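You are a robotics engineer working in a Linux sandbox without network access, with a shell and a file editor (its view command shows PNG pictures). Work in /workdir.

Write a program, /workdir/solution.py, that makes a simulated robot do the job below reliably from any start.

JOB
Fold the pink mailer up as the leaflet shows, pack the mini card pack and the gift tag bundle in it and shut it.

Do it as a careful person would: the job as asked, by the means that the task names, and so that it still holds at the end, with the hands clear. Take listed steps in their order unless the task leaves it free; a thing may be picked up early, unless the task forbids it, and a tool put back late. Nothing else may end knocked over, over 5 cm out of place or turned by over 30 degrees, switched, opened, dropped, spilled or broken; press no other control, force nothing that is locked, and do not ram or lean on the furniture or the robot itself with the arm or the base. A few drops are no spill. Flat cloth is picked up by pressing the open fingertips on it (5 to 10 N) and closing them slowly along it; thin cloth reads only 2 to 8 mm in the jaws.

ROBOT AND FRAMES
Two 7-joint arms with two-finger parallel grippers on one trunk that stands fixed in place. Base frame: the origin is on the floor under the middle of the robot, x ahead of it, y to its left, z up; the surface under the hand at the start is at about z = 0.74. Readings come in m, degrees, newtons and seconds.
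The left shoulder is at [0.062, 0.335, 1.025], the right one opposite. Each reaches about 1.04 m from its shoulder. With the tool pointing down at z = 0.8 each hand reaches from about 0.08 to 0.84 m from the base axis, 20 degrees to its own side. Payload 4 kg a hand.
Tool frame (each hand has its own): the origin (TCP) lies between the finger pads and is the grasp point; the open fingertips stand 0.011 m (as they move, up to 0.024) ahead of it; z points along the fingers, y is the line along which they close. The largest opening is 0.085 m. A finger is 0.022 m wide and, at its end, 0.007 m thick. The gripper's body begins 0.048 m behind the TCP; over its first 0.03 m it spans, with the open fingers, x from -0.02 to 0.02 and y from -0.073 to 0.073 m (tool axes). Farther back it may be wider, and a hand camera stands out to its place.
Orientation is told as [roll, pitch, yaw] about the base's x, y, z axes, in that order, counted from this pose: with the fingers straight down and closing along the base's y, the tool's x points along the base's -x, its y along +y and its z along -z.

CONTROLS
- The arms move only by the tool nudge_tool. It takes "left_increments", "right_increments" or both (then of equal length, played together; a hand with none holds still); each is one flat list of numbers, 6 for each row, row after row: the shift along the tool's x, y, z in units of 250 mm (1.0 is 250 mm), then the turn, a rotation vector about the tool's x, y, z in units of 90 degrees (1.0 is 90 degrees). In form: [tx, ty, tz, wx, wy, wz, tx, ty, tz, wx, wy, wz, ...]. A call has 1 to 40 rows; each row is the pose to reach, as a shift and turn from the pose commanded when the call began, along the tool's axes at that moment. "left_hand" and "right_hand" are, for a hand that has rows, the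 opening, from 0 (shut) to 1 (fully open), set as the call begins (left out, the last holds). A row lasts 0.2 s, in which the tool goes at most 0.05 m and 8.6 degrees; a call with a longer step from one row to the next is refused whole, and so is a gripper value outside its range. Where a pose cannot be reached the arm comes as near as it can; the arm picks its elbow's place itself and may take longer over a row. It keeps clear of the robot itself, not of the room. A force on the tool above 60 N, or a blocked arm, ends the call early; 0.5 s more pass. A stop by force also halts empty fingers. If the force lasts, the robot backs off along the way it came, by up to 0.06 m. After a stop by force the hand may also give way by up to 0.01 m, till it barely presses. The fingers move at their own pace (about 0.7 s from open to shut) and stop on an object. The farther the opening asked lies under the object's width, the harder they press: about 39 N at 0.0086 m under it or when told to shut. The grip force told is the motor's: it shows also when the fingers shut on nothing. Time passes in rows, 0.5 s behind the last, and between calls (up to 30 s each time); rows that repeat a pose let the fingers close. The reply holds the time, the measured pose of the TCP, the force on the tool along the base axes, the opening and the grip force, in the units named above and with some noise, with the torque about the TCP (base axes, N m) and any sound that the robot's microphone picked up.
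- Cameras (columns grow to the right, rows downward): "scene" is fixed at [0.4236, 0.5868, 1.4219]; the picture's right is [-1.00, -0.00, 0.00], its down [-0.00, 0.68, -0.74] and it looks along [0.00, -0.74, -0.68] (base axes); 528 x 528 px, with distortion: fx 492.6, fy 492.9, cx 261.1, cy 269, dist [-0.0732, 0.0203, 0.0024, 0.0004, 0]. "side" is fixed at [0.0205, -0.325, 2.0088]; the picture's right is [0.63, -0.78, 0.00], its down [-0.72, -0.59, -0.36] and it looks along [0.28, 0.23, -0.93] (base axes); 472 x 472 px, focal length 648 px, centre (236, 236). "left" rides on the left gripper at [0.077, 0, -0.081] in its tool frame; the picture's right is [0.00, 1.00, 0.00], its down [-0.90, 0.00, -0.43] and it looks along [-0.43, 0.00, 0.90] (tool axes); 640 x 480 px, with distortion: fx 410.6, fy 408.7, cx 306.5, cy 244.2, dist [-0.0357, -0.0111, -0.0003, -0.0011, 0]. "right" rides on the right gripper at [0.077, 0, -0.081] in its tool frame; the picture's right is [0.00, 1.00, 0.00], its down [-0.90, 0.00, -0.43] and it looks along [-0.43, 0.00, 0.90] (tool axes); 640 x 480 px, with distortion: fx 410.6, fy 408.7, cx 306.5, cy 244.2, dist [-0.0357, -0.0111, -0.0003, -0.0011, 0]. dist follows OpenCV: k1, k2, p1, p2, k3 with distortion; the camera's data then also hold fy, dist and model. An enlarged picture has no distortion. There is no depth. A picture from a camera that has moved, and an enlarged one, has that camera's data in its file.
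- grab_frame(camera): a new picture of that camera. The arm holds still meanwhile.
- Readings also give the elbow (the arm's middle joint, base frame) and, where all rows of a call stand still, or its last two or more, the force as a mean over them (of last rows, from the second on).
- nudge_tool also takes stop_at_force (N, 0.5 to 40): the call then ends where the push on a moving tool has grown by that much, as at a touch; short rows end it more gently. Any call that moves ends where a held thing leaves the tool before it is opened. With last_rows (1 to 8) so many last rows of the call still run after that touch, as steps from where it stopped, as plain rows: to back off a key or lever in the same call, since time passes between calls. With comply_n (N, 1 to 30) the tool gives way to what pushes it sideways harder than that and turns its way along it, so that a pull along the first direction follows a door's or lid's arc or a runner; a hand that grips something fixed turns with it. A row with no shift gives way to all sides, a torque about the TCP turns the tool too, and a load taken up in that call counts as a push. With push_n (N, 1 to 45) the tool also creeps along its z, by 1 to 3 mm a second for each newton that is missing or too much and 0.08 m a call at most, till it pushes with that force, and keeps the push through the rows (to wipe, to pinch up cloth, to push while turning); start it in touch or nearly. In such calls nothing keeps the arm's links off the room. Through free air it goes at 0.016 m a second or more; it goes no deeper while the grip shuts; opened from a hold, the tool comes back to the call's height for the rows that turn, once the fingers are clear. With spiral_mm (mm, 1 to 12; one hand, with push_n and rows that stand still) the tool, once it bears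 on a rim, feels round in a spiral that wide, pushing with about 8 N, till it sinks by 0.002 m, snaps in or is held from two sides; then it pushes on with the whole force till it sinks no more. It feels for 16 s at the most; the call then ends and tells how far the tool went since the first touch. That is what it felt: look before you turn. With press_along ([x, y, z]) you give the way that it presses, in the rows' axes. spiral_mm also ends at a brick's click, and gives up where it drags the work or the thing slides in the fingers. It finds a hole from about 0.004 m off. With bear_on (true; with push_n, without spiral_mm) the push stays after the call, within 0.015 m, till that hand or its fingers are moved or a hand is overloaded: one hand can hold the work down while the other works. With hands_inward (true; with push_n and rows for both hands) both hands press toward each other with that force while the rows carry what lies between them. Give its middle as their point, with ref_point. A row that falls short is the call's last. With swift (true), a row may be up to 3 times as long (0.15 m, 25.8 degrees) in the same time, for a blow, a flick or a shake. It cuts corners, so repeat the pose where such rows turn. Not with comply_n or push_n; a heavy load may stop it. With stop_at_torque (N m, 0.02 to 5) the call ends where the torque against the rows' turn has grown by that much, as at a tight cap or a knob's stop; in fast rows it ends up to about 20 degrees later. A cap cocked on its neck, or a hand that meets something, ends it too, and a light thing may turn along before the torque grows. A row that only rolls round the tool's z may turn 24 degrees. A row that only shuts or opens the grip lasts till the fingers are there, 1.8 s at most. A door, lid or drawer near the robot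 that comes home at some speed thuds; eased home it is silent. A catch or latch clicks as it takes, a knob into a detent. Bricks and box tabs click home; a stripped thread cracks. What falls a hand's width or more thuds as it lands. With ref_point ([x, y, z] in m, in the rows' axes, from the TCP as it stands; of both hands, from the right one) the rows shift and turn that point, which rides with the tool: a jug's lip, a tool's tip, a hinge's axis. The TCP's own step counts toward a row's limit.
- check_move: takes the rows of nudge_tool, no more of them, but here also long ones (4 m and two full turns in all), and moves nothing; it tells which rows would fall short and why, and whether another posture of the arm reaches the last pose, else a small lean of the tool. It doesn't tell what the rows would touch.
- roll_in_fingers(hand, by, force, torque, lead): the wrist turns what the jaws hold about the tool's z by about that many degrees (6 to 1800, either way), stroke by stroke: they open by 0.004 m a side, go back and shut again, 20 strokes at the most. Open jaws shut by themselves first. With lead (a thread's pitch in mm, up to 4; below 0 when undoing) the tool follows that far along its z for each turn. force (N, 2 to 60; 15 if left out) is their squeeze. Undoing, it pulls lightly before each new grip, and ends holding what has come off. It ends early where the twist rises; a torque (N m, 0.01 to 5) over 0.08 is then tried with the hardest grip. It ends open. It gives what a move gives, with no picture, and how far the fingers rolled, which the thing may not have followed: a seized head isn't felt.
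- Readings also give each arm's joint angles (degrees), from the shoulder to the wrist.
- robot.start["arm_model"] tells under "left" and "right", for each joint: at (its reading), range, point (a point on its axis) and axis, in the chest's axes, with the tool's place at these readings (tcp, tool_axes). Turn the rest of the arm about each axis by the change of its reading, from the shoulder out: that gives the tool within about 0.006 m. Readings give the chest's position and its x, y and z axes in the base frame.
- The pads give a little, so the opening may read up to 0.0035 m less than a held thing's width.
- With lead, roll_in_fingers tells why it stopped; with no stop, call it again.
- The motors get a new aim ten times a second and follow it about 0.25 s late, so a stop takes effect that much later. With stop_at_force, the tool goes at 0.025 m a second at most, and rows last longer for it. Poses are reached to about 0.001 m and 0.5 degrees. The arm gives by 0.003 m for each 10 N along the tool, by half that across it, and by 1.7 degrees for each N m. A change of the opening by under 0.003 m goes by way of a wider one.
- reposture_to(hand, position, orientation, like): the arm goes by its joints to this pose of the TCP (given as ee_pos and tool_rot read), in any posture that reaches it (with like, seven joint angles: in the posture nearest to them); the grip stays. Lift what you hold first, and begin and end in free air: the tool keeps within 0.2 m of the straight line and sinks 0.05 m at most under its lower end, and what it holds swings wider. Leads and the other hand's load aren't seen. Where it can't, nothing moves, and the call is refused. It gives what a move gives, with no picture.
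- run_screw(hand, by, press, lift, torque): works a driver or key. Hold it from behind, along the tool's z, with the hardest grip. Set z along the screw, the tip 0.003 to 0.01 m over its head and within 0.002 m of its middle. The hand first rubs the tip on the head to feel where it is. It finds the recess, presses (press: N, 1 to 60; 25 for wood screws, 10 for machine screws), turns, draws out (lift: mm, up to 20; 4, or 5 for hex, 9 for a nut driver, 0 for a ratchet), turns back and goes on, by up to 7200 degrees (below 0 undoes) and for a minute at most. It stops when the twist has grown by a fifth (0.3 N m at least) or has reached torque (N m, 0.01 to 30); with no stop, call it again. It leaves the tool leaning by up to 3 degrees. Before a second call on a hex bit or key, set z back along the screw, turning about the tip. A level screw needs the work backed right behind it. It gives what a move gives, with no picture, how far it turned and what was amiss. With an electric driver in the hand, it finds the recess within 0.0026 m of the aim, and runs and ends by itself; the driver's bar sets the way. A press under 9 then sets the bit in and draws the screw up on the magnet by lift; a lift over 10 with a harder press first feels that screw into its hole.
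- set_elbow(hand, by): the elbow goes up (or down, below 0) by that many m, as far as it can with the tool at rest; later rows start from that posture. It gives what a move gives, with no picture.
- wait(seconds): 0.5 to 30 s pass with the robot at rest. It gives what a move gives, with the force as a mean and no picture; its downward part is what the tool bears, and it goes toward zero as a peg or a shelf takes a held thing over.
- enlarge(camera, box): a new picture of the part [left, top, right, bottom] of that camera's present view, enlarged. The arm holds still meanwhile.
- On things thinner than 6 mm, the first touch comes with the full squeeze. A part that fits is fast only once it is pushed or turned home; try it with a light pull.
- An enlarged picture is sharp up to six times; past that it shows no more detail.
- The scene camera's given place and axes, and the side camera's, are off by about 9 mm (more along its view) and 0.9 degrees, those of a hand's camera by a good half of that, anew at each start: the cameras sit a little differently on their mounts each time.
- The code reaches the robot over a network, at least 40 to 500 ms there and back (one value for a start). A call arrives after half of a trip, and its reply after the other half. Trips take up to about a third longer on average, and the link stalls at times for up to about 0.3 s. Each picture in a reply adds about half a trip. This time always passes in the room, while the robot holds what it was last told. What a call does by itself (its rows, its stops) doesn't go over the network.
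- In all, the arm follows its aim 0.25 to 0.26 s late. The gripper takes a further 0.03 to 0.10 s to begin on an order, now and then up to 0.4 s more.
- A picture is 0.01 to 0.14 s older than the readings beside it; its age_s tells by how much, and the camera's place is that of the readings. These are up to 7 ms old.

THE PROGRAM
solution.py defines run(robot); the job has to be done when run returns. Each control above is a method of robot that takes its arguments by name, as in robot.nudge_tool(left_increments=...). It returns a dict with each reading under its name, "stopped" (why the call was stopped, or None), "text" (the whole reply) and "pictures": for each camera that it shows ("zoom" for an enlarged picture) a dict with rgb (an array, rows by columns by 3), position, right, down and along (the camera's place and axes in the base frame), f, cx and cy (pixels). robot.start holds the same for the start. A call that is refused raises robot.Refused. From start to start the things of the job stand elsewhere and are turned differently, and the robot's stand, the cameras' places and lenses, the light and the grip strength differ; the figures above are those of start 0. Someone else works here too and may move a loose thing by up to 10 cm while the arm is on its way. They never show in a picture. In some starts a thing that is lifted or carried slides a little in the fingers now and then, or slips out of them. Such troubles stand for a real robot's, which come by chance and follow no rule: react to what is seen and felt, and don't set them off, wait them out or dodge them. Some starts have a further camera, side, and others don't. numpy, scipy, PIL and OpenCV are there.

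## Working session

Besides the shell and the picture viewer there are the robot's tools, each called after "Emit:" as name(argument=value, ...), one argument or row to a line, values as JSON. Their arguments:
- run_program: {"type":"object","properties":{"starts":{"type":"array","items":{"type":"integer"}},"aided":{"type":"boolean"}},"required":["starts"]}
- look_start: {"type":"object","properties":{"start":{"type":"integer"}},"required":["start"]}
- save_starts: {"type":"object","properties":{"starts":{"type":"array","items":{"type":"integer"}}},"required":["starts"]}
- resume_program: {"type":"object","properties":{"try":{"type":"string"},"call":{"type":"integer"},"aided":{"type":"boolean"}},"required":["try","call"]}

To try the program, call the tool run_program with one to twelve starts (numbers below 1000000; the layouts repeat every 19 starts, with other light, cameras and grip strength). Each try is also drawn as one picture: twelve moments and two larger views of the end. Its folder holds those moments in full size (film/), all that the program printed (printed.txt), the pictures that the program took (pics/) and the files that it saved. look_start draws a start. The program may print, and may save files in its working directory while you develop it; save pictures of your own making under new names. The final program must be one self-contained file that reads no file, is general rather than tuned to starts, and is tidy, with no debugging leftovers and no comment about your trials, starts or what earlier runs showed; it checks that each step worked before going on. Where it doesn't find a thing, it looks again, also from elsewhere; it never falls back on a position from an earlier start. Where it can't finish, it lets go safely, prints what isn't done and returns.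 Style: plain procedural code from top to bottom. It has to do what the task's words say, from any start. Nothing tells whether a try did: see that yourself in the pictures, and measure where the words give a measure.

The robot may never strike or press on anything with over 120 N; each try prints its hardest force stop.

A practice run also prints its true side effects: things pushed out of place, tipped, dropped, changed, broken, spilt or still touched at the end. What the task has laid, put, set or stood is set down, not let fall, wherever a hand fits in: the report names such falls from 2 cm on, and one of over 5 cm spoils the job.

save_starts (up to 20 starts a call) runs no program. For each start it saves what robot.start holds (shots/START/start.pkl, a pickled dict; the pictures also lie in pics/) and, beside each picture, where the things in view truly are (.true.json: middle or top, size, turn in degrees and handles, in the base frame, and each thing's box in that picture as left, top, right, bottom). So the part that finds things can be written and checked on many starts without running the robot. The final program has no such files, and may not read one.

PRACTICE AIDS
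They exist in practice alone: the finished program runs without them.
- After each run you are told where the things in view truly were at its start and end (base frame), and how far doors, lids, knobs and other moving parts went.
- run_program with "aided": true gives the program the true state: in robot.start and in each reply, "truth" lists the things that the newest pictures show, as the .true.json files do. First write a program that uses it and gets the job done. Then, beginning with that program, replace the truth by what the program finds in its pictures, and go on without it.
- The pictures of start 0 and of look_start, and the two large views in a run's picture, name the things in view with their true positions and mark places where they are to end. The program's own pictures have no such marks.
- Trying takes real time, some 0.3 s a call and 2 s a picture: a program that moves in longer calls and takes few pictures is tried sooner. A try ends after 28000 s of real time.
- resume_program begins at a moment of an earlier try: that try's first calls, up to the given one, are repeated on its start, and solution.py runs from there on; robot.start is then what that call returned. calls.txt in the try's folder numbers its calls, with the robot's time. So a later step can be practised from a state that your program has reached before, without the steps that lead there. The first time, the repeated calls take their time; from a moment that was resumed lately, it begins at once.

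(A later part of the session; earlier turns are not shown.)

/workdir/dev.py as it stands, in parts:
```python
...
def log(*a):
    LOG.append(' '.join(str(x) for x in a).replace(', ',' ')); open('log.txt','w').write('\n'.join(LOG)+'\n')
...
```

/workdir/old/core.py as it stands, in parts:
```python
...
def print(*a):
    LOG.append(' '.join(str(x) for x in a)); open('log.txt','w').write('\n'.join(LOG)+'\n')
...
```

```bash
cd /workdir && python3 -c "
import cv2,glob,numpy as np
rows=[]
for s in (1,15,29):
    f=sorted(glob.glob(f'runs/045_start{s}/pics/*.png'))
    f=[x for x in f if 'scene' not in x and 'side' not in x and '/000' not in x]
    rows.append(np.hstack([cv2.resize(cv2.imread(x),None,fx=0.7,fy=0.7,interpolation=cv2.INTER_AREA) for x in (f[0],f[1],f[2],f[5])]))
cv2.imwrite('v/a.png',np.vstack(rows))
"; cat runs/045_start1/pics/003_left.json | tr -d ' \n'
```

```text
{"position":[0.2629,0.2311,1.1333],"right":[0.0013,1.0,0.0042],"down":[0.9009,-0.003,0.434],"along":[0.434,0.0033,-0.9009],"f":410.6,"cx":306.5,"cy":244.2,"fy":408.7,"dist":[-0.0357,-0.0111,-0.0003,-0.0011,0],"model":"radial","age_s":0.027}
```

View /workdir/v/a.png

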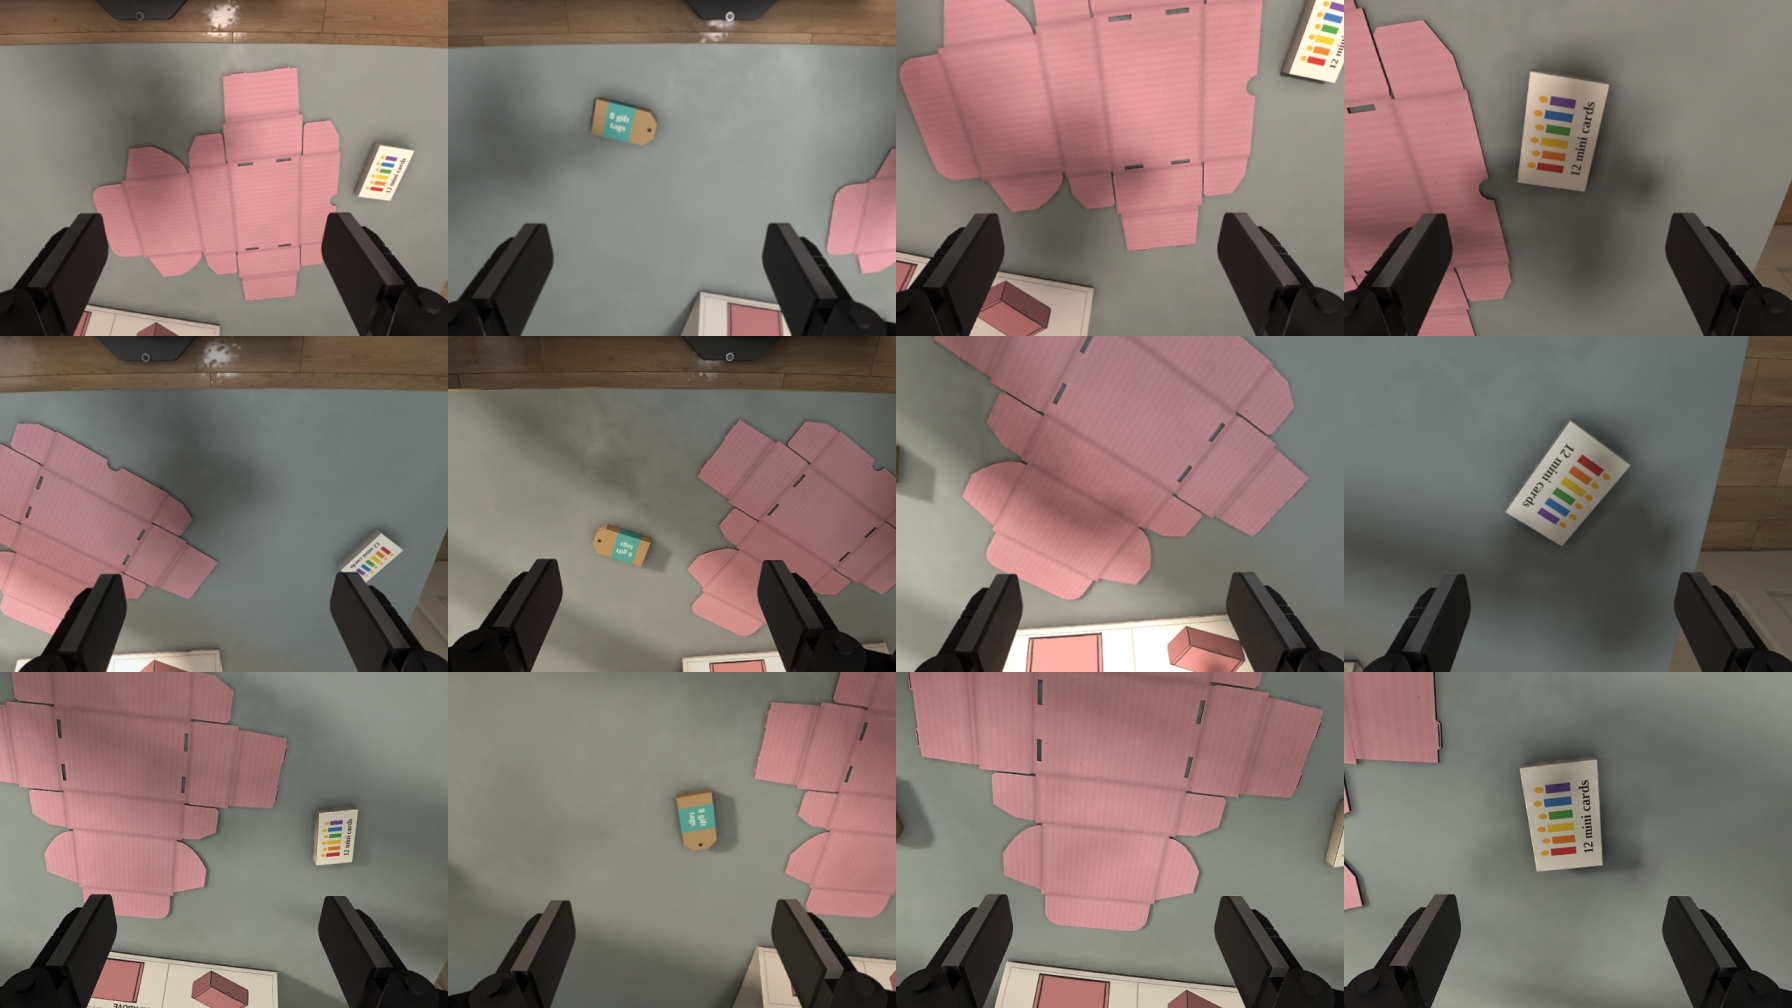

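```bash
cd /workdir && cat > t8.py <<'E'
import cv2,glob,numpy as np,json
fs=sorted(glob.glob('shots/*/pics/000_left.png')+glob.glob('shots/*/pics/000_right.png'),key=lambda f:(int(f.split('/')[1]),f))
T=[]
for f in fs:
    im=cv2.GaussianBlur(cv2.imread(f).astype('f4'),(0,0),1.2); L=np.log(im+12); p=L[...,2]+L[...,0]-2*L[...,1]
    ok=im.max(-1)>50
    h,e=np.histogram(p[ok],bins=np.arange(-0.5,1,0.02)); lo=e[np.argmax(h[:32])]+.01; q=p[ok&(p>lo+0.2)]
    t=p[ok&(np.abs(p-lo)<0.15)]
    print(f.split('/')[1],f[-9:-4],'table %.2f [%.2f %.2f]'%(lo,*np.percentile(t,[1,99])),'pink',np.percentile(q,[5,50,95]).round(2) if len(q)>3000 else None,'rgb',np.median(im[ok&(np.abs(p-lo)<0.05)],0)[::-1].round())
    T.append(cv2.resize(cv2.imread(f),(200,150),interpolation=cv2.INTER_AREA))
T+=[T[0]*0]*(-len(T)%9)
cv2.imwrite('v/a.png',np.vstack([np.hstack(T[i:i+9]) for i in range(0,len(T),9)]))
E
python3 t8.py
```

```text
0 _left table -0.05 [-0.06 0.06] pink [0.17 0.36 0.44] rgb [106. 107. 103.]
0 right table -0.07 [-0.13 0.01] pink [0.3  0.33 0.35] rgb [118. 119. 109.]
1 _left table -0.03 [-0.05 0.04] pink [0.34 0.38 0.4 ] rgb [123. 118. 110.]
1 right table -0.05 [-0.08 0.03] pink [0.31 0.35 0.38] rgb [118. 120. 116.]
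2 _left table -0.05 [-0.06 0.02] pink [0.33 0.37 0.39] rgb [ 99. 103. 103.]
2 right table -0.07 [-0.10 0.01] pink [0.3  0.35 0.38] rgb [109. 113. 108.]
3 _left table -0.05 [-0.07 0.03] pink [0.3  0.35 0.4 ] rgb [111. 112. 106.]
3 right table -0.05 [-0.10 0.05] pink [0.3  0.37 0.43] rgb [102. 106. 106.]
4 _left table 0.01 [-0.01 0.08] pink [0.37 0.4  0.44] rgb [124. 130. 138.]
4 right table -0.05 [-0.11 0.05] pink [0.32 0.36 0.4 ] rgb [133. 148. 156.]
5 _left table -0.03 [-0.05 0.04] pink [0.32 0.38 0.4 ] rgb [115. 108.  97.]
5 right table -0.05 [-0.08 0.03] pink [0.31 0.36 0.39] rgb [113. 109.  99.]
6 _left table -0.05 [-0.06 0.03] pink [0.32 0.36 0.37] rgb [103. 102.  97.]
6 right table -0.09 [-0.12 0.00] pink [0.3  0.33 0.36] rgb [121. 127. 123.]
7 _left table -0.03 [-0.05 0.07] pink [0.29 0.38 0.41] rgb [107. 111. 112.]
7 right table -0.03 [-0.06 0.06] pink [0.31 0.39 0.44] rgb [120. 127. 130.]
8 _left table -0.01 [-0.04 0.06] pink [0.35 0.4  0.44] rgb [ 95.  99. 100.]
8 right table -0.01 [-0.08 0.07] pink [0.37 0.41 0.42] rgb [118. 120. 120.]
9 _left table -0.07 [-0.08 0.02] pink [0.25 0.34 0.36] rgb [106. 108. 102.]
9 right table -0.07 [-0.14 0.01] pink [0.2  0.33 0.4 ] rgb [119. 120. 112.]
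10 _left table -0.09 [-0.11 -0.00] pink [0.25 0.33 0.35] rgb [123. 122. 109.]
10 right table -0.07 [-0.13 0.03] pink [0.3  0.36 0.39] rgb [132. 130. 119.]
11 _left table -0.05 [-0.07 0.01] pink [0.31 0.35 0.38] rgb [106. 106. 101.]
11 right table -0.05 [-0.11 0.04] pink [0.33 0.36 0.38] rgb [147. 143. 132.]
12 _left table -0.07 [-0.08 0.03] pink [0.23 0.35 0.37] rgb [87. 96. 99.]
12 right table -0.05 [-0.07 0.03] pink [0.3  0.35 0.41] rgb [143. 147. 144.]
13 _left table -0.05 [-0.07 0.03] pink [0.2  0.29 0.36] rgb [172. 175. 169.]
13 right table -0.07 [-0.13 0.02] pink [0.29 0.35 0.38] rgb [139. 138. 128.]
14 _left table -0.07 [-0.10 0.01] pink [0.3  0.32 0.33] rgb [112. 114. 107.]
14 right table -0.05 [-0.07 0.07] pink [0.17 0.35 0.4 ] rgb [145. 150. 145.]
15 _left table -0.07 [-0.09 -0.01] pink [0.26 0.33 0.35] rgb [108. 114. 107.]
15 right table -0.07 [-0.15 0.01] pink [0.31 0.34 0.35] rgb [139. 135. 120.]
16 _left table -0.07 [-0.08 0.03] pink [0.27 0.34 0.36] rgb [107. 109. 106.]
16 right table -0.05 [-0.10 0.05] pink [0.28 0.35 0.4 ] rgb [163. 170. 170.]
17 _left table -0.05 [-0.06 0.04] pink [0.21 0.36 0.39] rgb [113. 117. 116.]
17 right table -0.03 [-0.10 0.05] pink [0.32 0.37 0.4 ] rgb [133. 132. 127.]
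18 _left table -0.01 [-0.02 0.07] pink [0.21 0.41 0.45] rgb [126. 130. 134.]
18 right table 0.01 [-0.05 0.10] pink [0.41 0.43 0.45] rgb [119. 113. 109.]
23 _left table -0.07 [-0.08 0.02] pink [0.28 0.36 0.38] rgb [116. 121. 118.]
23 right table -0.03 [-0.10 0.04] pink [0.33 0.37 0.4 ] rgb [136. 139. 137.]
24 _left table -0.07 [-0.08 0.01] pink [0.31 0.35 0.37] rgb [101. 106. 103.]
24 right table -0.07 [-0.11 0.02] pink [0.3  0.35 0.38] rgb [129. 133. 129.]
42 _left table -0.05 [-0.08 0.05] pink [0.33 0.37 0.39] rgb [95. 99. 96.]
42 right table -0.01 [-0.08 0.07] pink [0.36 0.39 0.41] rgb [123. 128. 130.]
43 _left table -0.01 [-0.03 0.07] pink [0.32 0.39 0.44] rgb [121. 121. 120.]
43 right table -0.01 [-0.07 0.06] pink [0.34 0.38 0.4 ] rgb [130. 133. 133.]
61 _left table -0.03 [-0.06 0.04] pink [0.35 0.38 0.41] rgb [93. 96. 96.]
61 right table 0.01 [-0.04 0.08] pink [0.38 0.43 0.48] rgb [102. 104. 106.]
62 _left table -0.01 [-0.03 0.07] pink [0.35 0.4  0.43] rgb [103. 114. 122.]
62 right table -0.05 [-0.11 0.03] pink [0.32 0.36 0.4 ] rgb [102. 108. 108.]
80 _left table -0.03 [-0.04 0.05] pink [0.33 0.37 0.39] rgb [143. 151. 154.]
80 right table -0.03 [-0.10 0.05] pink [0.33 0.37 0.41] rgb [127. 129. 127.]
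81 _left table -0.05 [-0.06 0.07] pink [0.32 0.37 0.4 ] rgb [116. 115. 109.]
81 right table -0.07 [-0.11 0.02] pink [0.31 0.36 0.39] rgb [112. 116. 112.]
```

View /workdir/v/a.png

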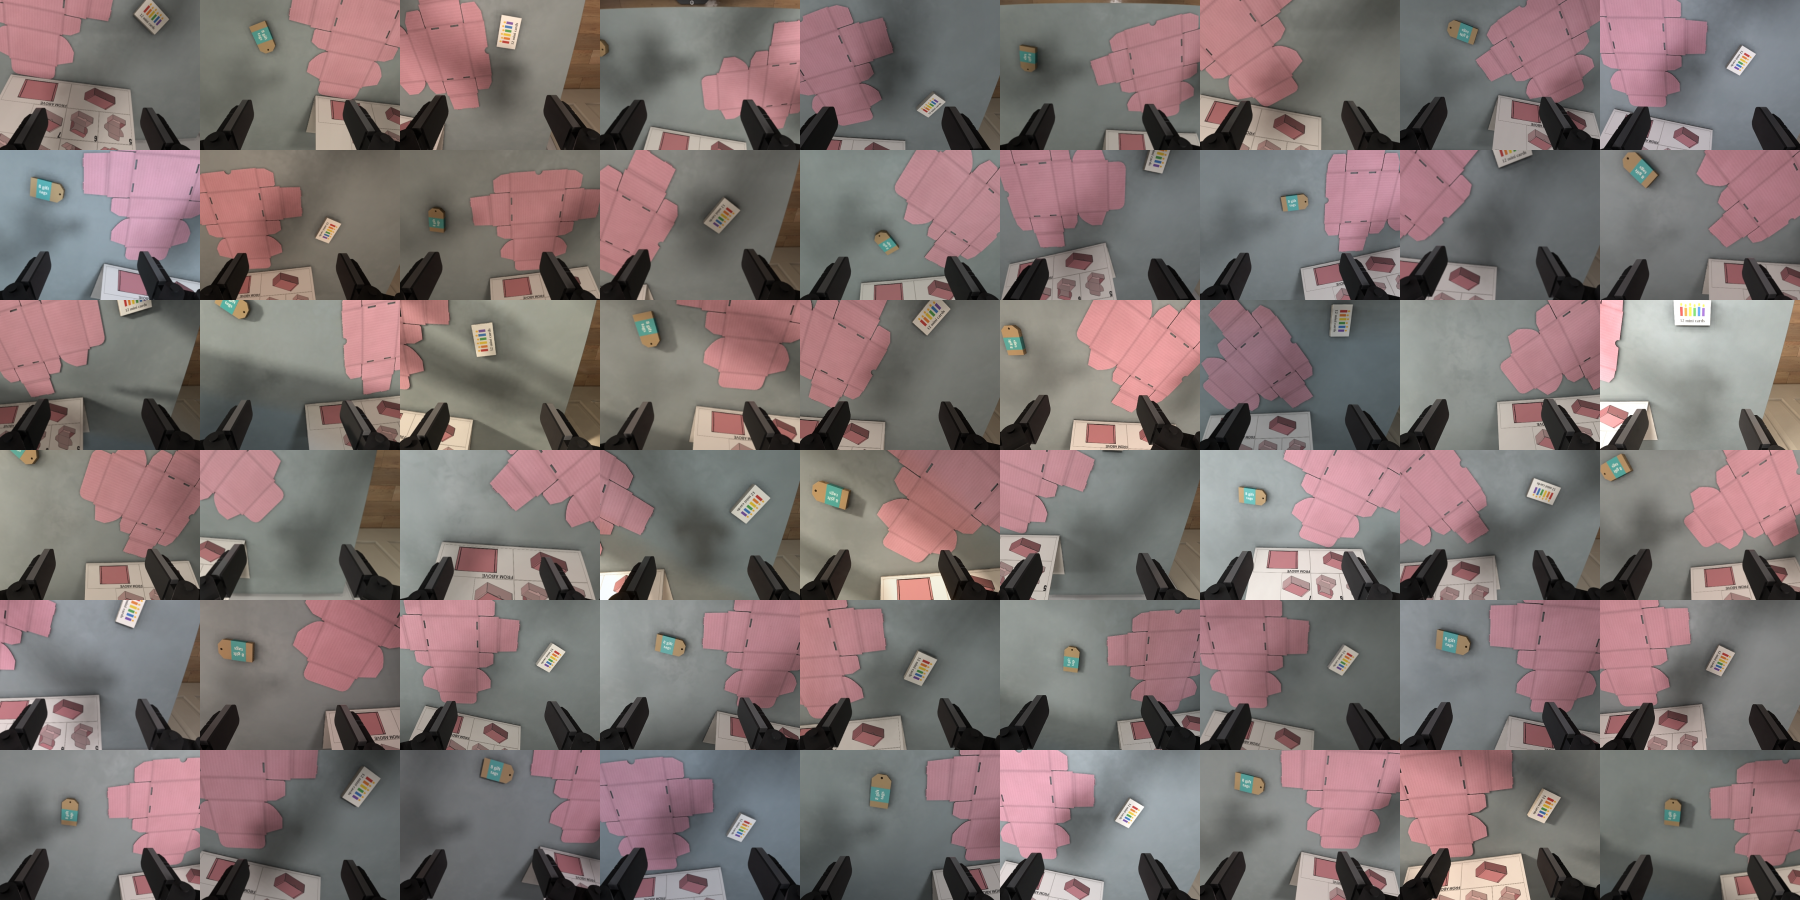

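```bash
cd /workdir && for r in 043_start5 044_start9 035_start5 039_start5 041_start5; do echo "== $r"; sed -n '/^def run(robot)/,$p' runs/$r/solution.py | cut -c1-260; done; cat runs/043_start5/log.txt | cut -c1-200 | head -40; ls runs | head -50 | tr '\n' ' '
```

```text
== 043_start5
def run(robot):
    start(robot); S['verbose']=False
    reframe('scene')
    def own(h,p): return np.array([p[0]*SIDE[h],p[1],p[2]])
    def swing(h,p,a,c=(0,50,0),tw=0): return at(own(h,c+turn(W,a)@(np.array(p,float)-c)),0)
    y0=S['frame'].copy(); P={'left':(-120,0,2.8),'right':(120,0,2.8)}
    move({h:[shifted(swing(h,P[h],0),0,0,z) for z in (40,5)] for h in HANDS},gaps={h:0 for h in HANDS})
    move({h:[aim(h)] for h in HANDS},rest=6,push_n=10); z={h:where(h)[2]+0.3*force(h)[2] for h in HANDS}; a={h:aim(h) for h in HANDS}
    move({h:[a[h]+swing(h,P[h],t,(0,0,0))-swing(h,P[h],0) for t in (6,12,18,24)] for h in HANDS},step=10,push_n=10); show('press')
    move({h:[shifted(where(h),0,0,25)] for h in HANDS}); reframe('scene'); log('>>',(S['frame']-y0).round(1),z)
    y0=S['frame'].copy(); P={'left':(-180,-66,0.7),'right':(180,66,0.7)}
    move({h:[shifted(swing(h,P[h],0),0,0,z) for z in (25,5,0)] for h in HANDS},step=25); show()
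    move({h:[swing(h,P[h],-t) for t in range(5,41,5)] for h in HANDS},step=20); show('edge')
    move({h:[shifted(where(h),0,0,25)] for h in HANDS}); c=y0[:3]+turn(W,y0[3])@[0,50,0]; reframe('scene'); log('>>',(S['frame']-y0).round(1),(S['frame'][:3]+turn(W,S['frame'][3])@[0,50,0]-c).round(1))
== 044_start9
def run(robot):
    start(robot); S['verbose']=False
    def blank():
        reframe('scene'); b=S['frame'].copy(); S['frame']=np.array([0,0,740,-90.]); return b
    def pose(h,xy,w): return np.array([-xy[1]*SIDE[h],xy[0],w,0,0,0])
    def world(b,uv): return b[:2]+turn(W,b[3])[:2,:2]@uv
    b=blank()
    for r,cv,n in ((95,8,10),(95,8,20),(125,55,10),(150,70,10)):
        c=world(b,(0,cv)); sg=-1 if n==10 and r!=125 else 1
        p=lambda h,t,w: pose(h,c+turn(W,t)[:2,:2]@[0,-SIDE[h]*r],w)
        move({h:[p(h,-sg*25,z) for z in (40,8)] for h in HANDS},gaps={h:0 for h in HANDS})
        move({h:[aim(h)] for h in HANDS},rest=6,push_n=n); w={h:aim(h)[2] for h in HANDS}
        move({h:[p(h,sg*t,w[h]) for t in range(-20,26,5)] for h in HANDS},step=12,push_n=n); show('press')
        move({h:[shifted(where(h),0,0,25)] for h in HANDS}); b0=b; b=blank(); log('>>',r,n,(b[3]-b0[3]).round(1),(world(b,(0,cv))-c).round(1))
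    c=world(b,(0,50)); P={'left':world(b,(92,245)),'right':world(b,(-155,-85))}
    p=lambda h,t,w: pose(h,c+turn(W,t)[:2,:2]@(P[h]-c),w)
    move({h:[p(h,0,z) for z in (40,5)] for h in HANDS})
    move({h:[aim(h)] for h in HANDS},rest=6,push_n=5); w={h:aim(h)[2] for h in HANDS}; show()
    move({h:[p(h,t,w[h]) for t in range(5,41,5)] for h in HANDS},step=12,push_n=5); show('edge')
    move({h:[shifted(where(h),0,0,25)] for h in HANDS}); b0=b; b=blank(); log('>>',(b[3]-b0[3]).round(1),(world(b,(0,50))-c).round(1))
== 035_start5
def run(robot):
    start(robot); reframe()
    move({'left':[np.array([190,-20,110,0,25,0.])]})
    leave_front_wall('right'); state()
    grip_front_wall('left'); reframe()
    raise_side('right'); state()
    roll_side('right'); state()
    move({'right':[np.array([190,-20,110,0,25,0.])]})
    leave_front_wall('left'); state(); snap([150,150,400,400])
== 039_start5
def run(robot):
    start(robot); reframe(); state('scene')
    grip_lid('left')
    fold_tuck('right'); state('scene')
    fold_wing('right'); reframe()
    hold_side_wall('right',30)
    move({},gaps={'left':40}); move({'left':[shifted(aim('left'),100,0,10)]})
    fold_wing('left'); state('scene'); snap([150,130,370,350])
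    p=on_tuck(-30,0,58,32)
    move({'left':[np.array([150,10,210,0,30,10.]),shifted(p,0,8,25),shifted(p,0,2,6)]})
    for l,t,b in ((0,60,32),(0,85,20),(10,102,10),(25,105,0),(40,107,-8),(52,107,-12),(60,107,-15),(66,107,-15)):
        move({'left':[on_tuck(-30,l,t,b)]},step=12); state('scene')
    snap([150,130,370,350])
    move({'left':[shifted(aim('left'),0,-20,5),shifted(aim('left'),0,-25,65)]},step=20); state('scene'); snap([150,130,370,350])
== 041_start5
def run(robot):
    start(robot); S['frame'][0]+=1
    close_lid('left'); state('scene'); let_up('right',30); call('wait',seconds=20); state('scene'); snap([150,130,370,350])
1    frame [475.3 -41.3 740.0 -85.7] 14
  4 7s press L[108.6 -45.1 2.6][0 0 -1] F[0.8 3.4 8.7] R[110.6 47.0 2.7][0 0 0] F[1.4 -2.3 7.7] 
6    frame [475.5 -42.0 740.0 -73.6] 14
>> [ 0.2 -0.7  0.  12.1] {'left': np.float64(5.423365563147685) 'right': np.float64(5.633292403924225)}
  7 10s  L[179.8 -66.6 0.6][0 0 0] F[0.2 -0.9 0.2] R[178.4 64.4 -0.2][0 0 0] F[0.6 0.0 0.0] 
  8 13s edge L[212.1 75.9 2.8][0 0 0] F[-0.2 -2.4 6.6] R[147.2 -55.7 -0.0][0 0 0] F[0.5 -0.1 0.3] 
10    frame [443.4 -13.3 740.0 -103.7] 14
>> [-32.   28.7   0.  -30. ] [-31.4   2.8   0. ]
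002_start4 003_start4 004_start4 005_start4 006_start4 007_start4 008_start4 009_start4 010_start4 011_start4 012_start4 014_start23 014_start4 014_start42 016_start24 016_start43 016_start5 017_start24 017_start5 018_start24 018_start5 019_start5 020_start5 021_start5 022_start5 023_start5 024_start5 025_start5 026_start5 027_start5 028_start5 029_start5 030_start5 031_start5 032_start5 033_start5 034_start5 035_start5 036_start5 037_start5 038_start5 039_start5 040_start5 041_start5 042_start5 043_start10 043_start16 043_start23 043_start24 043_start4 
```

```bash
cd /workdir && for r in 030 031 032 033 034 036 037 038 040; do echo "== $r"; sed -n '/^def run(robot)/,$p' runs/${r}_*/solution.py | cut -c1-220; done; grep -h "frame\|STATE" runs/03[0-9]_*/log.txt | cut -c1-200 | tail -60
```

```text
== 030
def run(robot):
    start(robot)
    move({'right':[at((80,-110,70),0,0,-14)]})
    fold_ears('right')
    grip_front_wall(); state()
    fold_ears('left')
    straighten_back_wall()
    raise_side('left'); state()
    if angles()['Li']<4 or angles()['B']<83: return
    roll_side('left')
== 031
def run(robot):
    start(robot)
    move({'left':[np.array([85,0,22,0,0,-8])]},gaps={'left':16},rest=2)
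    move({'left':[np.array([82,0,22,0,0,-8])]},gaps={'left':30},rest=2); state()
    if angles()['Li']+angles()['Lt']<170:
        move({'left':[np.array([85,0,22,0,0,-8])]},gaps={'left':13},rest=2)
        move({'left':[np.array([85,0,9,0,0,-8])]},step=5)
        move({'left':[np.array([85,0,9,0,0,-8])]},gaps={'left':0},rest=2)
        move({'left':[np.array([85,0,9,0,0,-8])]},gaps={'left':30},rest=2); state()
    move({'left':[np.array([85,0,80,0,0,-8])]},step=20); state()
    call('grab_frame',camera='left')
== 032
def run(robot):
    start(robot); hand='left'
    outer=lambda u,w,out,gap: at((u,0,w),0,out,-8,y=-gap/2)
    move({hand:[outer(92,50,18,32)]},gaps={hand:32})
    move({hand:[outer(91,50,16,20)]},gaps={hand:20})
    for w,o in((45,12),(39,8),(30,4),(20,0),(10,0)):
        if not move({hand:[outer(90.5,w,o,20)]},step=6): move({hand:[outer(90.5,w,o,20)]},step=6)
    move({hand:[np.array([84,0,10,0,0,-8])]},gaps={hand:0},rest=2); state()
    move({hand:[np.array([84,0,10,0,0,-8])]},gaps={hand:30},rest=2); state()
    move({'left':[np.array([85,0,80,0,0,-8])]},step=20); state()
== 033
def run(robot):
    start(robot); hand='left'
    inner=lambda u,w,out: at((u,0,w),0,out,-8,y=22)
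    for p in ((86,82,18),(77,79,18),(68,75,18),(62,66,18),(58,55,15),(56,42,10),(59,27,5),(68,13,0)):
        if not move({hand:[inner(*p)]},step=10): move({hand:[inner(*p)]},step=10)
    move({hand:[np.array([86,0,10,0,0,-8])]},gaps={hand:22},rest=1)
    move({hand:[np.array([85,0,7,0,0,-8])]},gaps={hand:0},rest=1); state()
    move({hand:[np.array([84,0,10,0,0,-8])]},gaps={hand:30},rest=2); state()
    move({'left':[np.array([85,0,80,0,0,-8])]},step=20); state()
== 034
def run(robot):
    start(robot); hand='left'
    top=np.array([83,0,64,0,0,-8.])
    move({hand:[shifted(top,0,0,8)]},gaps={hand:0},rest=1)
    for n in (8,18,30):
        move({hand:[aim(hand)]},rest=6,press=-W,push_n=n); log(S['reply']['text'][-60:],[k for k in S['reply'] if 'left' not in k and 'right' not in k])
    move({hand:[shifted(top,0,0,15)]},step=10); state()
== 036
def run(robot):
    start(robot); reframe(); state('scene')
    grip_lid('left'); state('scene')
    fold_tuck('right'); state('scene')
    fold_wing('right'); state('scene'); snap([150,130,370,350])
== 037
def run(robot):
    start(robot)
    grip_side_wall('right'); state('scene')
    move({},gaps={'left':40}); move({'left':[shifted(aim('left'),100,0,10)]}); state('scene')
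    fold_wing('left'); state('scene'); snap([150,130,370,350])
== 038
def run(robot):
    start(robot)
    move({},gaps={'right':30}); move({'right':[shifted(aim('right'),0,-18,50),np.array([160,-30,110,0,40,-10.])]}); reframe()
    top=at((86.5,10,61.8),0,70,0,y=-7)
    move({'right':[shifted(top,40,0,15),shifted(top,0,0,10)]},gaps={'right':0})
    hold_down('right',top,15); state('scene')
    move({'left':[np.array([170,20,170,0,40,0.]),np.array([100,80,200,0,10,0.]),shifted(on_lid(0,88),0,18,50),shifted(on_lid(0,88),0,18,0)]})
    for a in (20,40,55,65,75,85,90):
        move({'left':[on_lid(a-5,88),on_lid(a,88)]},step=12); state('scene')
        if a in(55,75): snap([150,130,370,350])
    move({'left':[aim('left')]},rest=6,press=-W,push_n=10); state('scene'); snap([150,130,370,350])
    let_up('left',12); state('scene')
    let_up('left',70); state('scene'); snap([150,130,370,350])
== 040
def run(robot):
    start(robot); S['frame'][0]+=2
    p=astride(0,52,33)
    move({'left':[np.array([150,10,210,30,30,10.]),shifted(p,30,15,30),shifted(p,0,4,8)]},gaps={'left':60})
    for l,t,b in ((0,60,33),(0,85,33),(10,100,34),(20,105,32.5),(30,106,22.7),(45,107,7.8),(60,107,-7),(67,107,-14)):
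        move({'left':[astride(l,t,b)]},step=12); state('scene')
        if l==30: snap([150,130,370,350])
    snap([150,130,370,350])
    move({'left':[shifted(aim('left'),0,-10,10),shifted(aim('left'),0,-15,60)]},step=20); state('scene'); snap([150,130,370,350])
    move({'left':[shifted(on_lid(66,92),0,0,20)]},gaps={'left':0})
    for a in (70,80,90):
        move({'left':[on_lid(a,92)]},step=10); state('scene')
    move({'left':[aim('left')]},rest=6,press=-W,push_n=10); state('scene')
    let_up('left',70); state('scene'); let_up('right',30); call('wait',seconds=20); state('scene'); snap([150,130,370,350])
62    STATE B=72 Lfe=-24 Lbe=-17 Rfe=90 Rbe=172 Rw=1 | box [0.0 1.0 1.0] yaw -86.0 tilt 0
64    STATE B=72 Lfe=-24 Lbe=-17 Rfe=90 Rbe=92 | box [0.0 1.0 1.0] yaw -86.0 tilt 0
68    STATE F=87 B=73 Lfe=-24 Lbe=-17 Rfe=90 Rbe=92 | box [0.0 1.0 2.0] yaw -88.0 tilt 0
71    STATE F=88 B=74 Lfe=172 Lbe=-17 Rfe=90 Rbe=92 | box [-1.0 -2.0 2.0] yaw -87.0 tilt 0
74    STATE F=87 B=74 Lfe=90 Lbe=165 Rfe=90 Rbe=92 | box [1.0 2.0 2.0] yaw -88.0 tilt 0
76    STATE F=87 B=74 Lfe=90 Lbe=87 Rfe=90 Rbe=92 | box [0.0 1.0 2.0] yaw -88.0 tilt 0
80    STATE F=87 B=88 lid=1 Lfe=90 Lw=1 Rfe=90 Rbe=92 Rw=1 | box [0.0 1.0 2.0] yaw -88.0 tilt 0
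90    STATE F=87 B=86 lid=1 Lfe=90 Lt=2 Li=23 Rfe=90 Rbe=92 Rw=1 | box [0.0 1.0 2.0] yaw -88.0 tilt 0
101    STATE F=87 B=86 Lfe=89 Lbe=89 Lo=88 Lt=70 Li=86 Lw=1 Rfe=90 Rbe=92 | box [0.0 1.0 2.0] yaw -88.0 tilt 0
104    STATE F=87 B=86 Lfe=90 Lbe=90 Lo=90 Lt=71 Li=109 Lw=1 Rfe=90 Rbe=92 | box [0.0 1.0 3.0] yaw -88.0 tilt 0
107    STATE F=87 B=86 Lfe=89 Lbe=89 Lo=89 Lt=44 Li=116 Lw=1 Rfe=89 Rbe=89 | box [1.0 1.0 2.0] yaw -88.0 tilt 0
112    STATE F=87 B=86 Lfe=90 Lbe=90 Lo=90 Lt=46 Li=120 Lw=1 Rfe=89 Rbe=89 | box [0.0 1.0 2.0] yaw -88.0 tilt 0
114    STATE F=87 Lfe=88 Lbe=87 Lo=52 Lt=30 Li=74 Lw=1 Rfe=89 Rbe=89 | box [0.0 1.0 2.0] yaw -88.0 tilt 0
106    STATE F=88 B=86 Lfe=90 Lbe=90 Lo=90 Lt=57 Li=122 Lw=1 Rfe=89 Rbe=89 | box [1.0 1.0 2.0] yaw -88.0 tilt 0
108    STATE F=87 B=86 Lfe=90 Lbe=90 Lo=90 Lt=46 Li=121 Lw=1 Rfe=89 Rbe=89 | box [0.0 -0.0 2.0] yaw -88.0 tilt 0
110    STATE F=87 Lfe=89 Lbe=87 Lo=52 Lt=27 Li=76 Lw=1 Rfe=89 Rbe=89 | box [1.0 1.0 2.0] yaw -88.0 tilt 0
104    STATE F=87 B=86 Lfe=90 Lbe=90 Lo=90 Lt=78 Li=102 Lw=1 Rfe=89 Rbe=89 | box [1.0 1.0 2.0] yaw -88.0 tilt 0
106    STATE F=87 B=86 Lfe=90 Lbe=90 Lo=90 Lt=79 Li=100 Lw=1 Rfe=89 Rbe=89 | box [1.0 1.0 2.0] yaw -88.0 tilt 0
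108    STATE F=87 lid=1 Lfe=90 Lbe=90 Lo=90 Lt=80 Li=100 Lw=1 Rfe=89 Rbe=89 | box [1.0 1.0 2.0] yaw -88.0 tilt 0
114    STATE F=87 B=86 Lfe=89 Lo=90 Lt=94 Li=86 Lw=1 Rfe=89 Rbe=89 | box [1.0 -0.0 2.0] yaw -88.0 tilt 0
115    frame [443.6 -4.9 740.0 -87.8] 7
119    STATE F=87 Lfe=89 Lo=90 Lt=94 Li=86 Lw=1 Rfe=89 Rbe=89 Rw=1 | box [0.0 0.0 1.0] yaw -88.0 tilt 0
123    frame [445.8 -4.2 740.0 -87.7] 6
133    STATE F=87 B=86 Lfe=89 Lo=90 Lt=94 Li=86 Lw=1 Rfe=89 Rt=2 Ri=20 | box [-0.0 0.0 2.0] yaw -87.0 tilt 0
143    STATE F=87 Lfe=89 Lo=90 Lt=94 Li=86 Rfe=89 Rbe=89 Ro=90 Rt=89 Ri=90 Rw=1 | box [1.0 0.0 2.0] yaw -88.0 tilt 0
147    STATE F=87 Lfe=89 Lo=90 Lt=94 Li=86 Lw=1 Rfe=89 Rbe=89 Ro=90 Rt=89 Ri=90 Rw=1 | box [1.0 0.0 1.0] yaw -88.0 tilt 0
149    frame [445.7 -4.0 740.0 -87.1] 3
150    STATE F=87 Lfe=89 Lbe=89 Lo=90 Lt=94 Li=86 Lw=1 Rfe=89 Rbe=89 Ro=90 Rt=90 Ri=89 Rw=1 | box [0.0 0.0 1.0] yaw -87.0 tilt 0
154    STATE B=86 lid=4 Lfe=89 Lbe=89 Lo=90 Lt=94 Li=86 Rfe=89 Ro=90 Rt=90 Rw=1 | box [1.0 -3.0 2.0] yaw -87.0 tilt 0
159    STATE F=87 B=86 lid=4 tuck=104 Lfe=89 Lbe=89 Lo=90 Lt=94 Li=86 Rt=90 Rw=1 | box [1.0 -2.0 2.0] yaw -87.0 tilt 0
164    STATE B=86 lid=4 tuck=104 Lfe=89 Lbe=89 Lo=90 Lt=94 Li=86 Ro=90 Rt=90 Rw=98 | box [2.0 -3.0 2.0] yaw -87.0 tilt 0
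169    STATE lid=4 Lbe=89 Lo=90 Lt=94 Li=86 Rfe=90 Rbe=90 Ro=90 Rt=90 Ri=90 Rw=98 | box [1.0 -2.0 2.0] yaw -87.0 tilt 0
172    STATE F=87 B=86 Lbe=89 Lo=90 Lt=94 Rfe=90 Rbe=90 Ro=90 Rt=90 Ri=90 Rw=98 | box [-0.0 -3.0 2.0] yaw -87.0 tilt 0
177    STATE F=87 Lbe=90 Lo=90 Lt=93 Li=86 Lw=98 Rfe=90 Rbe=90 Ro=90 Rt=90 Ri=90 Rw=98 | box [-0.0 -3.0 2.0] yaw -87.0 tilt 0
181    frame [443.0 -4.0 740.0 -87.4] 3
185    STATE lid=-1 Lbe=90 Lo=90 Lt=93 Li=86 Lw=98 Rfe=90 Rbe=90 Ro=90 Rt=89 Ri=90 Rw=98 | box [0.0 0.0 1.0] yaw -87.0 tilt 0
188    STATE F=87 B=91 lid=17 tuck=104 Lt=93 Lw=98 Rfe=90 Rbe=90 Ro=90 Rt=89 Ri=90 Rw=98 | box [0.0 0.0 2.0] yaw -87.0 tilt 0
190    STATE F=87 B=91 lid=37 tuck=104 Lt=93 Lw=98 Rfe=90 Rbe=90 Ro=90 Rt=89 Ri=90 Rw=98 | box [0.0 0.0 1.0] yaw -87.0 tilt 0
192    STATE F=87 B=91 lid=52 tuck=103 Lt=93 Lw=98 Rfe=90 Rbe=90 Ro=90 Rt=89 Ri=90 Rw=98 | box [0.0 0.0 1.0] yaw -87.0 tilt 0
195    STATE F=87 B=91 lid=63 tuck=103 Lt=93 Lw=98 Rfe=90 Rbe=90 Ro=90 Rt=89 Ri=90 Rw=98 | box [0.0 0.0 1.0] yaw -87.0 tilt 0
197    STATE F=87 B=91 lid=73 tuck=103 Lt=93 Lw=98 Rfe=90 Rbe=90 Ro=90 Rt=89 Ri=90 Rw=98 | box [0.0 0.0 1.0] yaw -87.0 tilt 0
200    STATE F=87 B=91 lid=84 tuck=103 Lt=93 Lw=98 Rfe=90 Rbe=90 Ro=90 Rt=89 Ri=90 Rw=98 | box [0.0 0.0 1.0] yaw -87.0 tilt 0
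202    STATE F=87 B=91 lid=89 tuck=103 Lt=93 Lw=98 Rfe=90 Rbe=90 Ro=90 Rt=89 Ri=90 Rw=98 | box [0.0 0.0 1.0] yaw -87.0 tilt 0
204    STATE F=87 B=91 lid=92 tuck=103 Lt=93 Lw=98 Rfe=90 Rbe=90 Ro=90 Rt=89 Ri=90 Rw=98 | box [0.0 0.0 1.0] yaw -87.0 tilt 0
207    STATE F=87 B=91 lid=83 tuck=103 Lt=93 Lw=98 Rfe=90 Rbe=90 Ro=90 Rt=89 Ri=90 Rw=98 | box [0.0 0.0 1.0] yaw -87.0 tilt 0
209    STATE F=87 B=91 lid=54 tuck=103 Lt=93 Lw=98 Rfe=90 Rbe=90 Ro=90 Rt=89 Ri=90 Rw=98 | box [0.0 0.0 1.0] yaw -87.0 tilt 0
149    frame [445.7 -3.8 740.0 -87.2] 4
150    STATE F=87 Lfe=89 Lbe=89 Lo=90 Lt=94 Li=86 Lw=1 Rfe=89 Rbe=89 Ro=90 Rt=90 Ri=89 Rw=1 | box [0.0 0.0 1.0] yaw -87.0 tilt 0
157    STATE F=87 B=86 lid=4 tuck=53 Lfe=89 Lbe=89 Lo=90 Lt=94 Li=86 Rt=90 Rw=1 | box [1.0 -3.0 2.0] yaw -87.0 tilt 0
162    frame [443.3 -4.9 740.0 -87.0] 4
172    STATE Lfe=89 Lbe=90 Lo=90 Lt=93 Li=86 Lw=91 Rfe=89 Rbe=90 Ro=90 Rt=90 Ri=89 Rw=93 | box [0.0 2.0 2.0] yaw -88.0 tilt 1
176    STATE F=87 B=91 lid=2 tuck=54 Lt=93 Lw=91 Rfe=89 Rbe=90 Ro=90 Rt=90 Ri=89 Rw=93 | box [0.0 2.0 2.0] yaw -88.0 tilt 1
178    STATE F=87 B=91 lid=5 tuck=75 Lt=93 Lw=91 Rfe=89 Rbe=90 Ro=90 Rt=90 Ri=89 Rw=93 | box [0.0 2.0 1.0] yaw -88.0 tilt 0
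180    STATE F=87 B=91 lid=15 tuck=98 Lt=93 Lw=91 Rfe=89 Rbe=90 Ro=90 Rt=90 Ri=89 Rw=93 | box [0.0 2.0 1.0] yaw -88.0 tilt 0
182    STATE F=87 B=91 lid=25 tuck=106 Lt=93 Lw=91 Rfe=89 Rbe=90 Ro=90 Rt=90 Ri=89 Rw=93 | box [0.0 2.0 1.0] yaw -88.0 tilt 0
184    STATE F=87 B=91 lid=8 tuck=58 Lt=93 Lw=91 Rfe=90 Rbe=90 Ro=90 Rt=90 Ri=89 Rw=93 | box [0.0 2.0 2.0] yaw -88.0 tilt 1
186    STATE F=87 B=91 lid=8 tuck=58 Lt=93 Lw=91 Rfe=90 Rbe=90 Ro=90 Rt=90 Ri=89 Rw=93 | box [0.0 2.0 2.0] yaw -88.0 tilt 1
188    STATE F=87 B=91 lid=8 tuck=58 Lfe=89 Lt=93 Rfe=90 Rbe=90 Ro=90 Rt=90 Ri=89 Rw=93 | box [0.0 2.0 2.0] yaw -88.0 tilt 1
190    STATE F=87 B=91 lid=8 tuck=58 Lfe=89 Lt=93 Rfe=89 Rbe=90 Ro=90 Rt=90 Ri=89 Rw=93 | box [0.0 2.0 2.0] yaw -88.0 tilt 1
193    STATE F=87 B=91 lid=8 tuck=58 Lt=93 Lw=91 Rfe=90 Rbe=90 Ro=90 Rt=90 Ri=89 Rw=93 | box [0.0 2.0 2.0] yaw -88.0 tilt 0
```

```bash
cd /workdir && python3 -c "
import pickle,numpy as np
for s in (12,25,29):
    print(s); last={}
    for t in pickle.load(open(f'runs/045_start{s}/trace.pkl','rb')):
        for h in ('left','right'):
            p,R=t['tool'][h]; q=np.round(t['q'][h]).astype(int).tolist()
            if h in last and np.abs(np.array(q)-last[h]).max()<2: continue
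            last[h]=q; print('  ',t['n'],h[0],p.round().astype(int).tolist(),'cam az',round(np.degrees(np.arctan2(R[1,0],R[0,0]))),q)
"; python3 -c "
import pickle,numpy as np
last={}
for t in pickle.load(open(f'/workdir/runs/027_start5/trace.pkl','rb'))+pickle.load(open(f'/workdir/runs/035_start5/trace.pkl','rb'))+pickle.load(open(f'/workdir/runs/039_start5/trace.pkl','rb'))+pickle.load(open(f'/workdir/runs/041_start5/trace.pkl','rb')):
        for h in ('left','right'):
            p,R=t['tool'][h]; q=np.round(t['q'][h]).astype(int).tolist()
            if h in last and np.abs(np.array(q)-last[h]).max()<25: continue
            last[h]=q; print('  ',t['n'],h[0],p.round().astype(int).tolist(),q)
"
```

```text
12
   1 l [422, 182, 1075] cam az 180 [-2, 14, -31, 88, 7, 81, 151]
   1 r [509, -189, 1048] cam az 180 [-12, 31, -51, 76, 24, 84, 143]
   2 l [338, 231, 1052] cam az -180 [-10, 0, -29, 106, 0, 74, 161]
   2 r [342, -231, 1050] cam az 180 [-39, 1, -59, 105, 1, 74, 160]
   5 r [401, -301, 1049] cam az 180 [-42, 11, -54, 99, 9, 75, 166]
   6 l [507, 38, 981] cam az 180 [17, 37, -30, 72, 18, 76, 134]
   8 l [506, 37, 981] cam az -90 [28, 34, -10, 72, 6, 74, 53]
   10 l [506, 38, 981] cam az 0 [40, 33, 13, 73, -7, 74, -28]
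   12 l [352, 306, 883] cam az -180 [-21, 15, -30, 127, 12, 40, 163]
   14 l [399, 351, 1052] cam az -180 [-48, 9, -51, 99, 7, 75, 176]
   15 l [400, 369, 1052] cam az -180 [-57, 12, -59, 99, 10, 76, 176]
   16 r [508, 37, 980] cam az 180 [21, 46, -44, 59, 30, 84, 123]
   18 r [507, 37, 980] cam az 90 [29, 42, -23, 60, 16, 81, 41]
   20 r [506, 38, 981] cam az 0 [38, 40, -3, 61, 2, 79, -41]
   22 r [345, -356, 879] cam az 180 [-48, 21, -54, 128, 25, 42, 158]
   24 r [400, -352, 1050] cam az 180 [-56, 12, -63, 99, 12, 76, 171]
25
   1 l [474, 265, 1005] cam az 180 [139, -50, 84, 95, 49, 91, 124]
   1 r [525, -140, 989] cam az 180 [4, 32, -31, 78, 17, 74, 144]
   2 l [341, 230, 1050] cam az -180 [129, -38, 66, 108, 35, 90, 112]
   2 r [339, -228, 1051] cam az 180 [-15, 0, -34, 106, 0, 74, 160]
   5 r [401, -325, 1053] cam az 180 [-28, 7, -32, 99, 4, 75, 175]
   6 l [541, 2, 981] cam az 180 [34, 40, -1, 60, 1, 80, 145]
   8 l [541, 4, 982] cam az -90 [42, 41, 18, 60, -12, 81, 64]
   10 l [541, 4, 982] cam az 0 [52, 43, 39, 61, -26, 84, -18]
   12 l [530, 315, 882] cam az -180 [-11, 33, -19, 95, 12, 53, 168]
   14 l [400, 351, 1052] cam az 180 [-48, 9, -51, 99, 7, 75, 175]
   15 l [399, 333, 1052] cam az -180 [-45, 9, -51, 99, 8, 75, 172]
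   16 r [540, 2, 982] cam az 180 [21, 44, -32, 58, 22, 83, 132]
   18 r [540, 3, 981] cam az 90 [29, 42, -12, 58, 8, 81, 50]
   20 r [540, 3, 982] cam az 0 [38, 41, 7, 59, -5, 80, -32]
   22 r [653, -241, 881] cam az 180 [-6, 51, -31, 64, 25, 71, 156]
   24 r [402, -350, 1052] cam az 180 [-45, 9, -48, 99, 7, 75, 176]
29
   1 l [482, 401, 1068] cam az 180 [32, 23, 63, 85, -21, 85, -149]
   1 r [375, -29, 1058] cam az 180 [40, 18, -4, 83, 1, 79, 135]
   2 l [336, 227, 1052] cam az -180 [106, 21, 112, 108, -20, 80, -169]
   2 r [339, -230, 1051] cam az 180 [23, -1, 3, 107, 0, 74, 161]
   5 r [402, -300, 1051] cam az 180 [5, 6, 0, 100, 0, 75, 175]
   6 l [376, 99, 981] cam az 180 [90, 45, 96, 103, -44, 85, -167]
   8 l [374, 102, 980] cam az -148 [80, 72, 126, 104, -61, 118, -175]
   12 l [431, 403, 879] cam az 180 [40, 55, 93, 115, -57, 78, -108]
   14 l [402, 349, 1050] cam az 180 [58, 44, 114, 102, -40, 97, -122]
   15 l [400, 430, 1051] cam az 180 [45, 40, 108, 100, -37, 93, -115]
   16 r [375, 98, 980] cam az 180 [46, 34, -14, 73, 8, 74, 120]
   18 r [373, 100, 981] cam az 90 [58, 33, 7, 74, -4, 74, 39]
   20 r [373, 100, 982] cam az 0 [70, 34, 29, 74, -16, 76, -42]
   22 r [411, -185, 882] cam az 180 [14, 23, -11, 113, 6, 45, 152]
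   24 r [398, -351, 1054] cam az 180 [-49, 9, -52, 99, 7, 76, 175]
   48 l [447, 51, 764] [-11, 54, -43, 116, 26, 9, 138]
   48 r [317, -48, 767] [78, 38, 23, 132, 59, 3, 64]
   49 r [409, -43, 798] [50, 34, 1, 120, 51, 18, 87]
   60 r [352, -110, 783] [74, 36, 41, 141, 56, -17, 84]
   63 r [413, -130, 782] [30, 40, 28, 129, 94, -45, 74]
   69 r [350, -45, 807] [94, 40, 53, 128, 122, -19, 5]
   115 l [431, 82, 843] [63, 34, 37, 111, 156, -37, -16]
   115 r [389, -61, 798] [-5, 42, -40, 124, 21, 10, 48]
   116 l [417, 194, 872] [16, 24, 19, 121, 132, -47, 37]
   118 r [409, -184, 868] [-40, 43, -70, 123, 42, 35, 98]
   120 l [385, 66, 851] [43, 26, 25, 126, 113, -36, -55]
   125 r [455, -224, 769] [-15, 54, -54, 110, 62, 56, 109]
   132 r [455, -243, 769] [-50, 71, -70, 113, 54, 42, 141]
   136 r [446, -88, 782] [4, 49, -48, 110, 62, 44, 93]
   144 r [433, -207, 873] [-47, 54, -77, 114, 40, 47, 137]
   146 l [398, 171, 869] [27, 20, 21, 128, 130, -35, 3]
   151 l [494, 169, 848] [-14, 68, 8, 102, 103, -95, -8]
   154 r [532, 2, 965] [11, 52, -60, 61, 43, 88, 122]
   158 r [538, -122, 867] [-43, 98, -88, 84, 26, 60, 165]
   159 r [480, -72, 866] [-50, 95, -76, 120, 54, 10, 152]
   161 r [464, -157, 869] [-60, 102, -88, 110, 41, 43, 159]
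   168 l [522, 122, 868] [-9, 59, 2, 96, 110, -82, 58]
   169 l [471, 64, 866] [-7, 56, -5, 128, 76, -71, 109]
   171 l [444, 148, 867] [-15, 54, 3, 121, 102, -76, 89]
   174 l [476, -35, 957] [28, 62, -15, 30, 172, -113, -43]
   177 l [461, -35, 936] [34, 49, -2, 55, 169, -92, -38]
   181 l [416, -38, 897] [55, 36, 15, 86, 170, -60, -41]
   187 l [383, -39, 837] [80, 38, 34, 105, 167, -34, -46]
   174 l [506, -13, 943] [42, 59, 38, 39, 139, -111, -113]
   175 l [425, -17, 832] [80, 45, 51, 102, 142, -44, -107]
```

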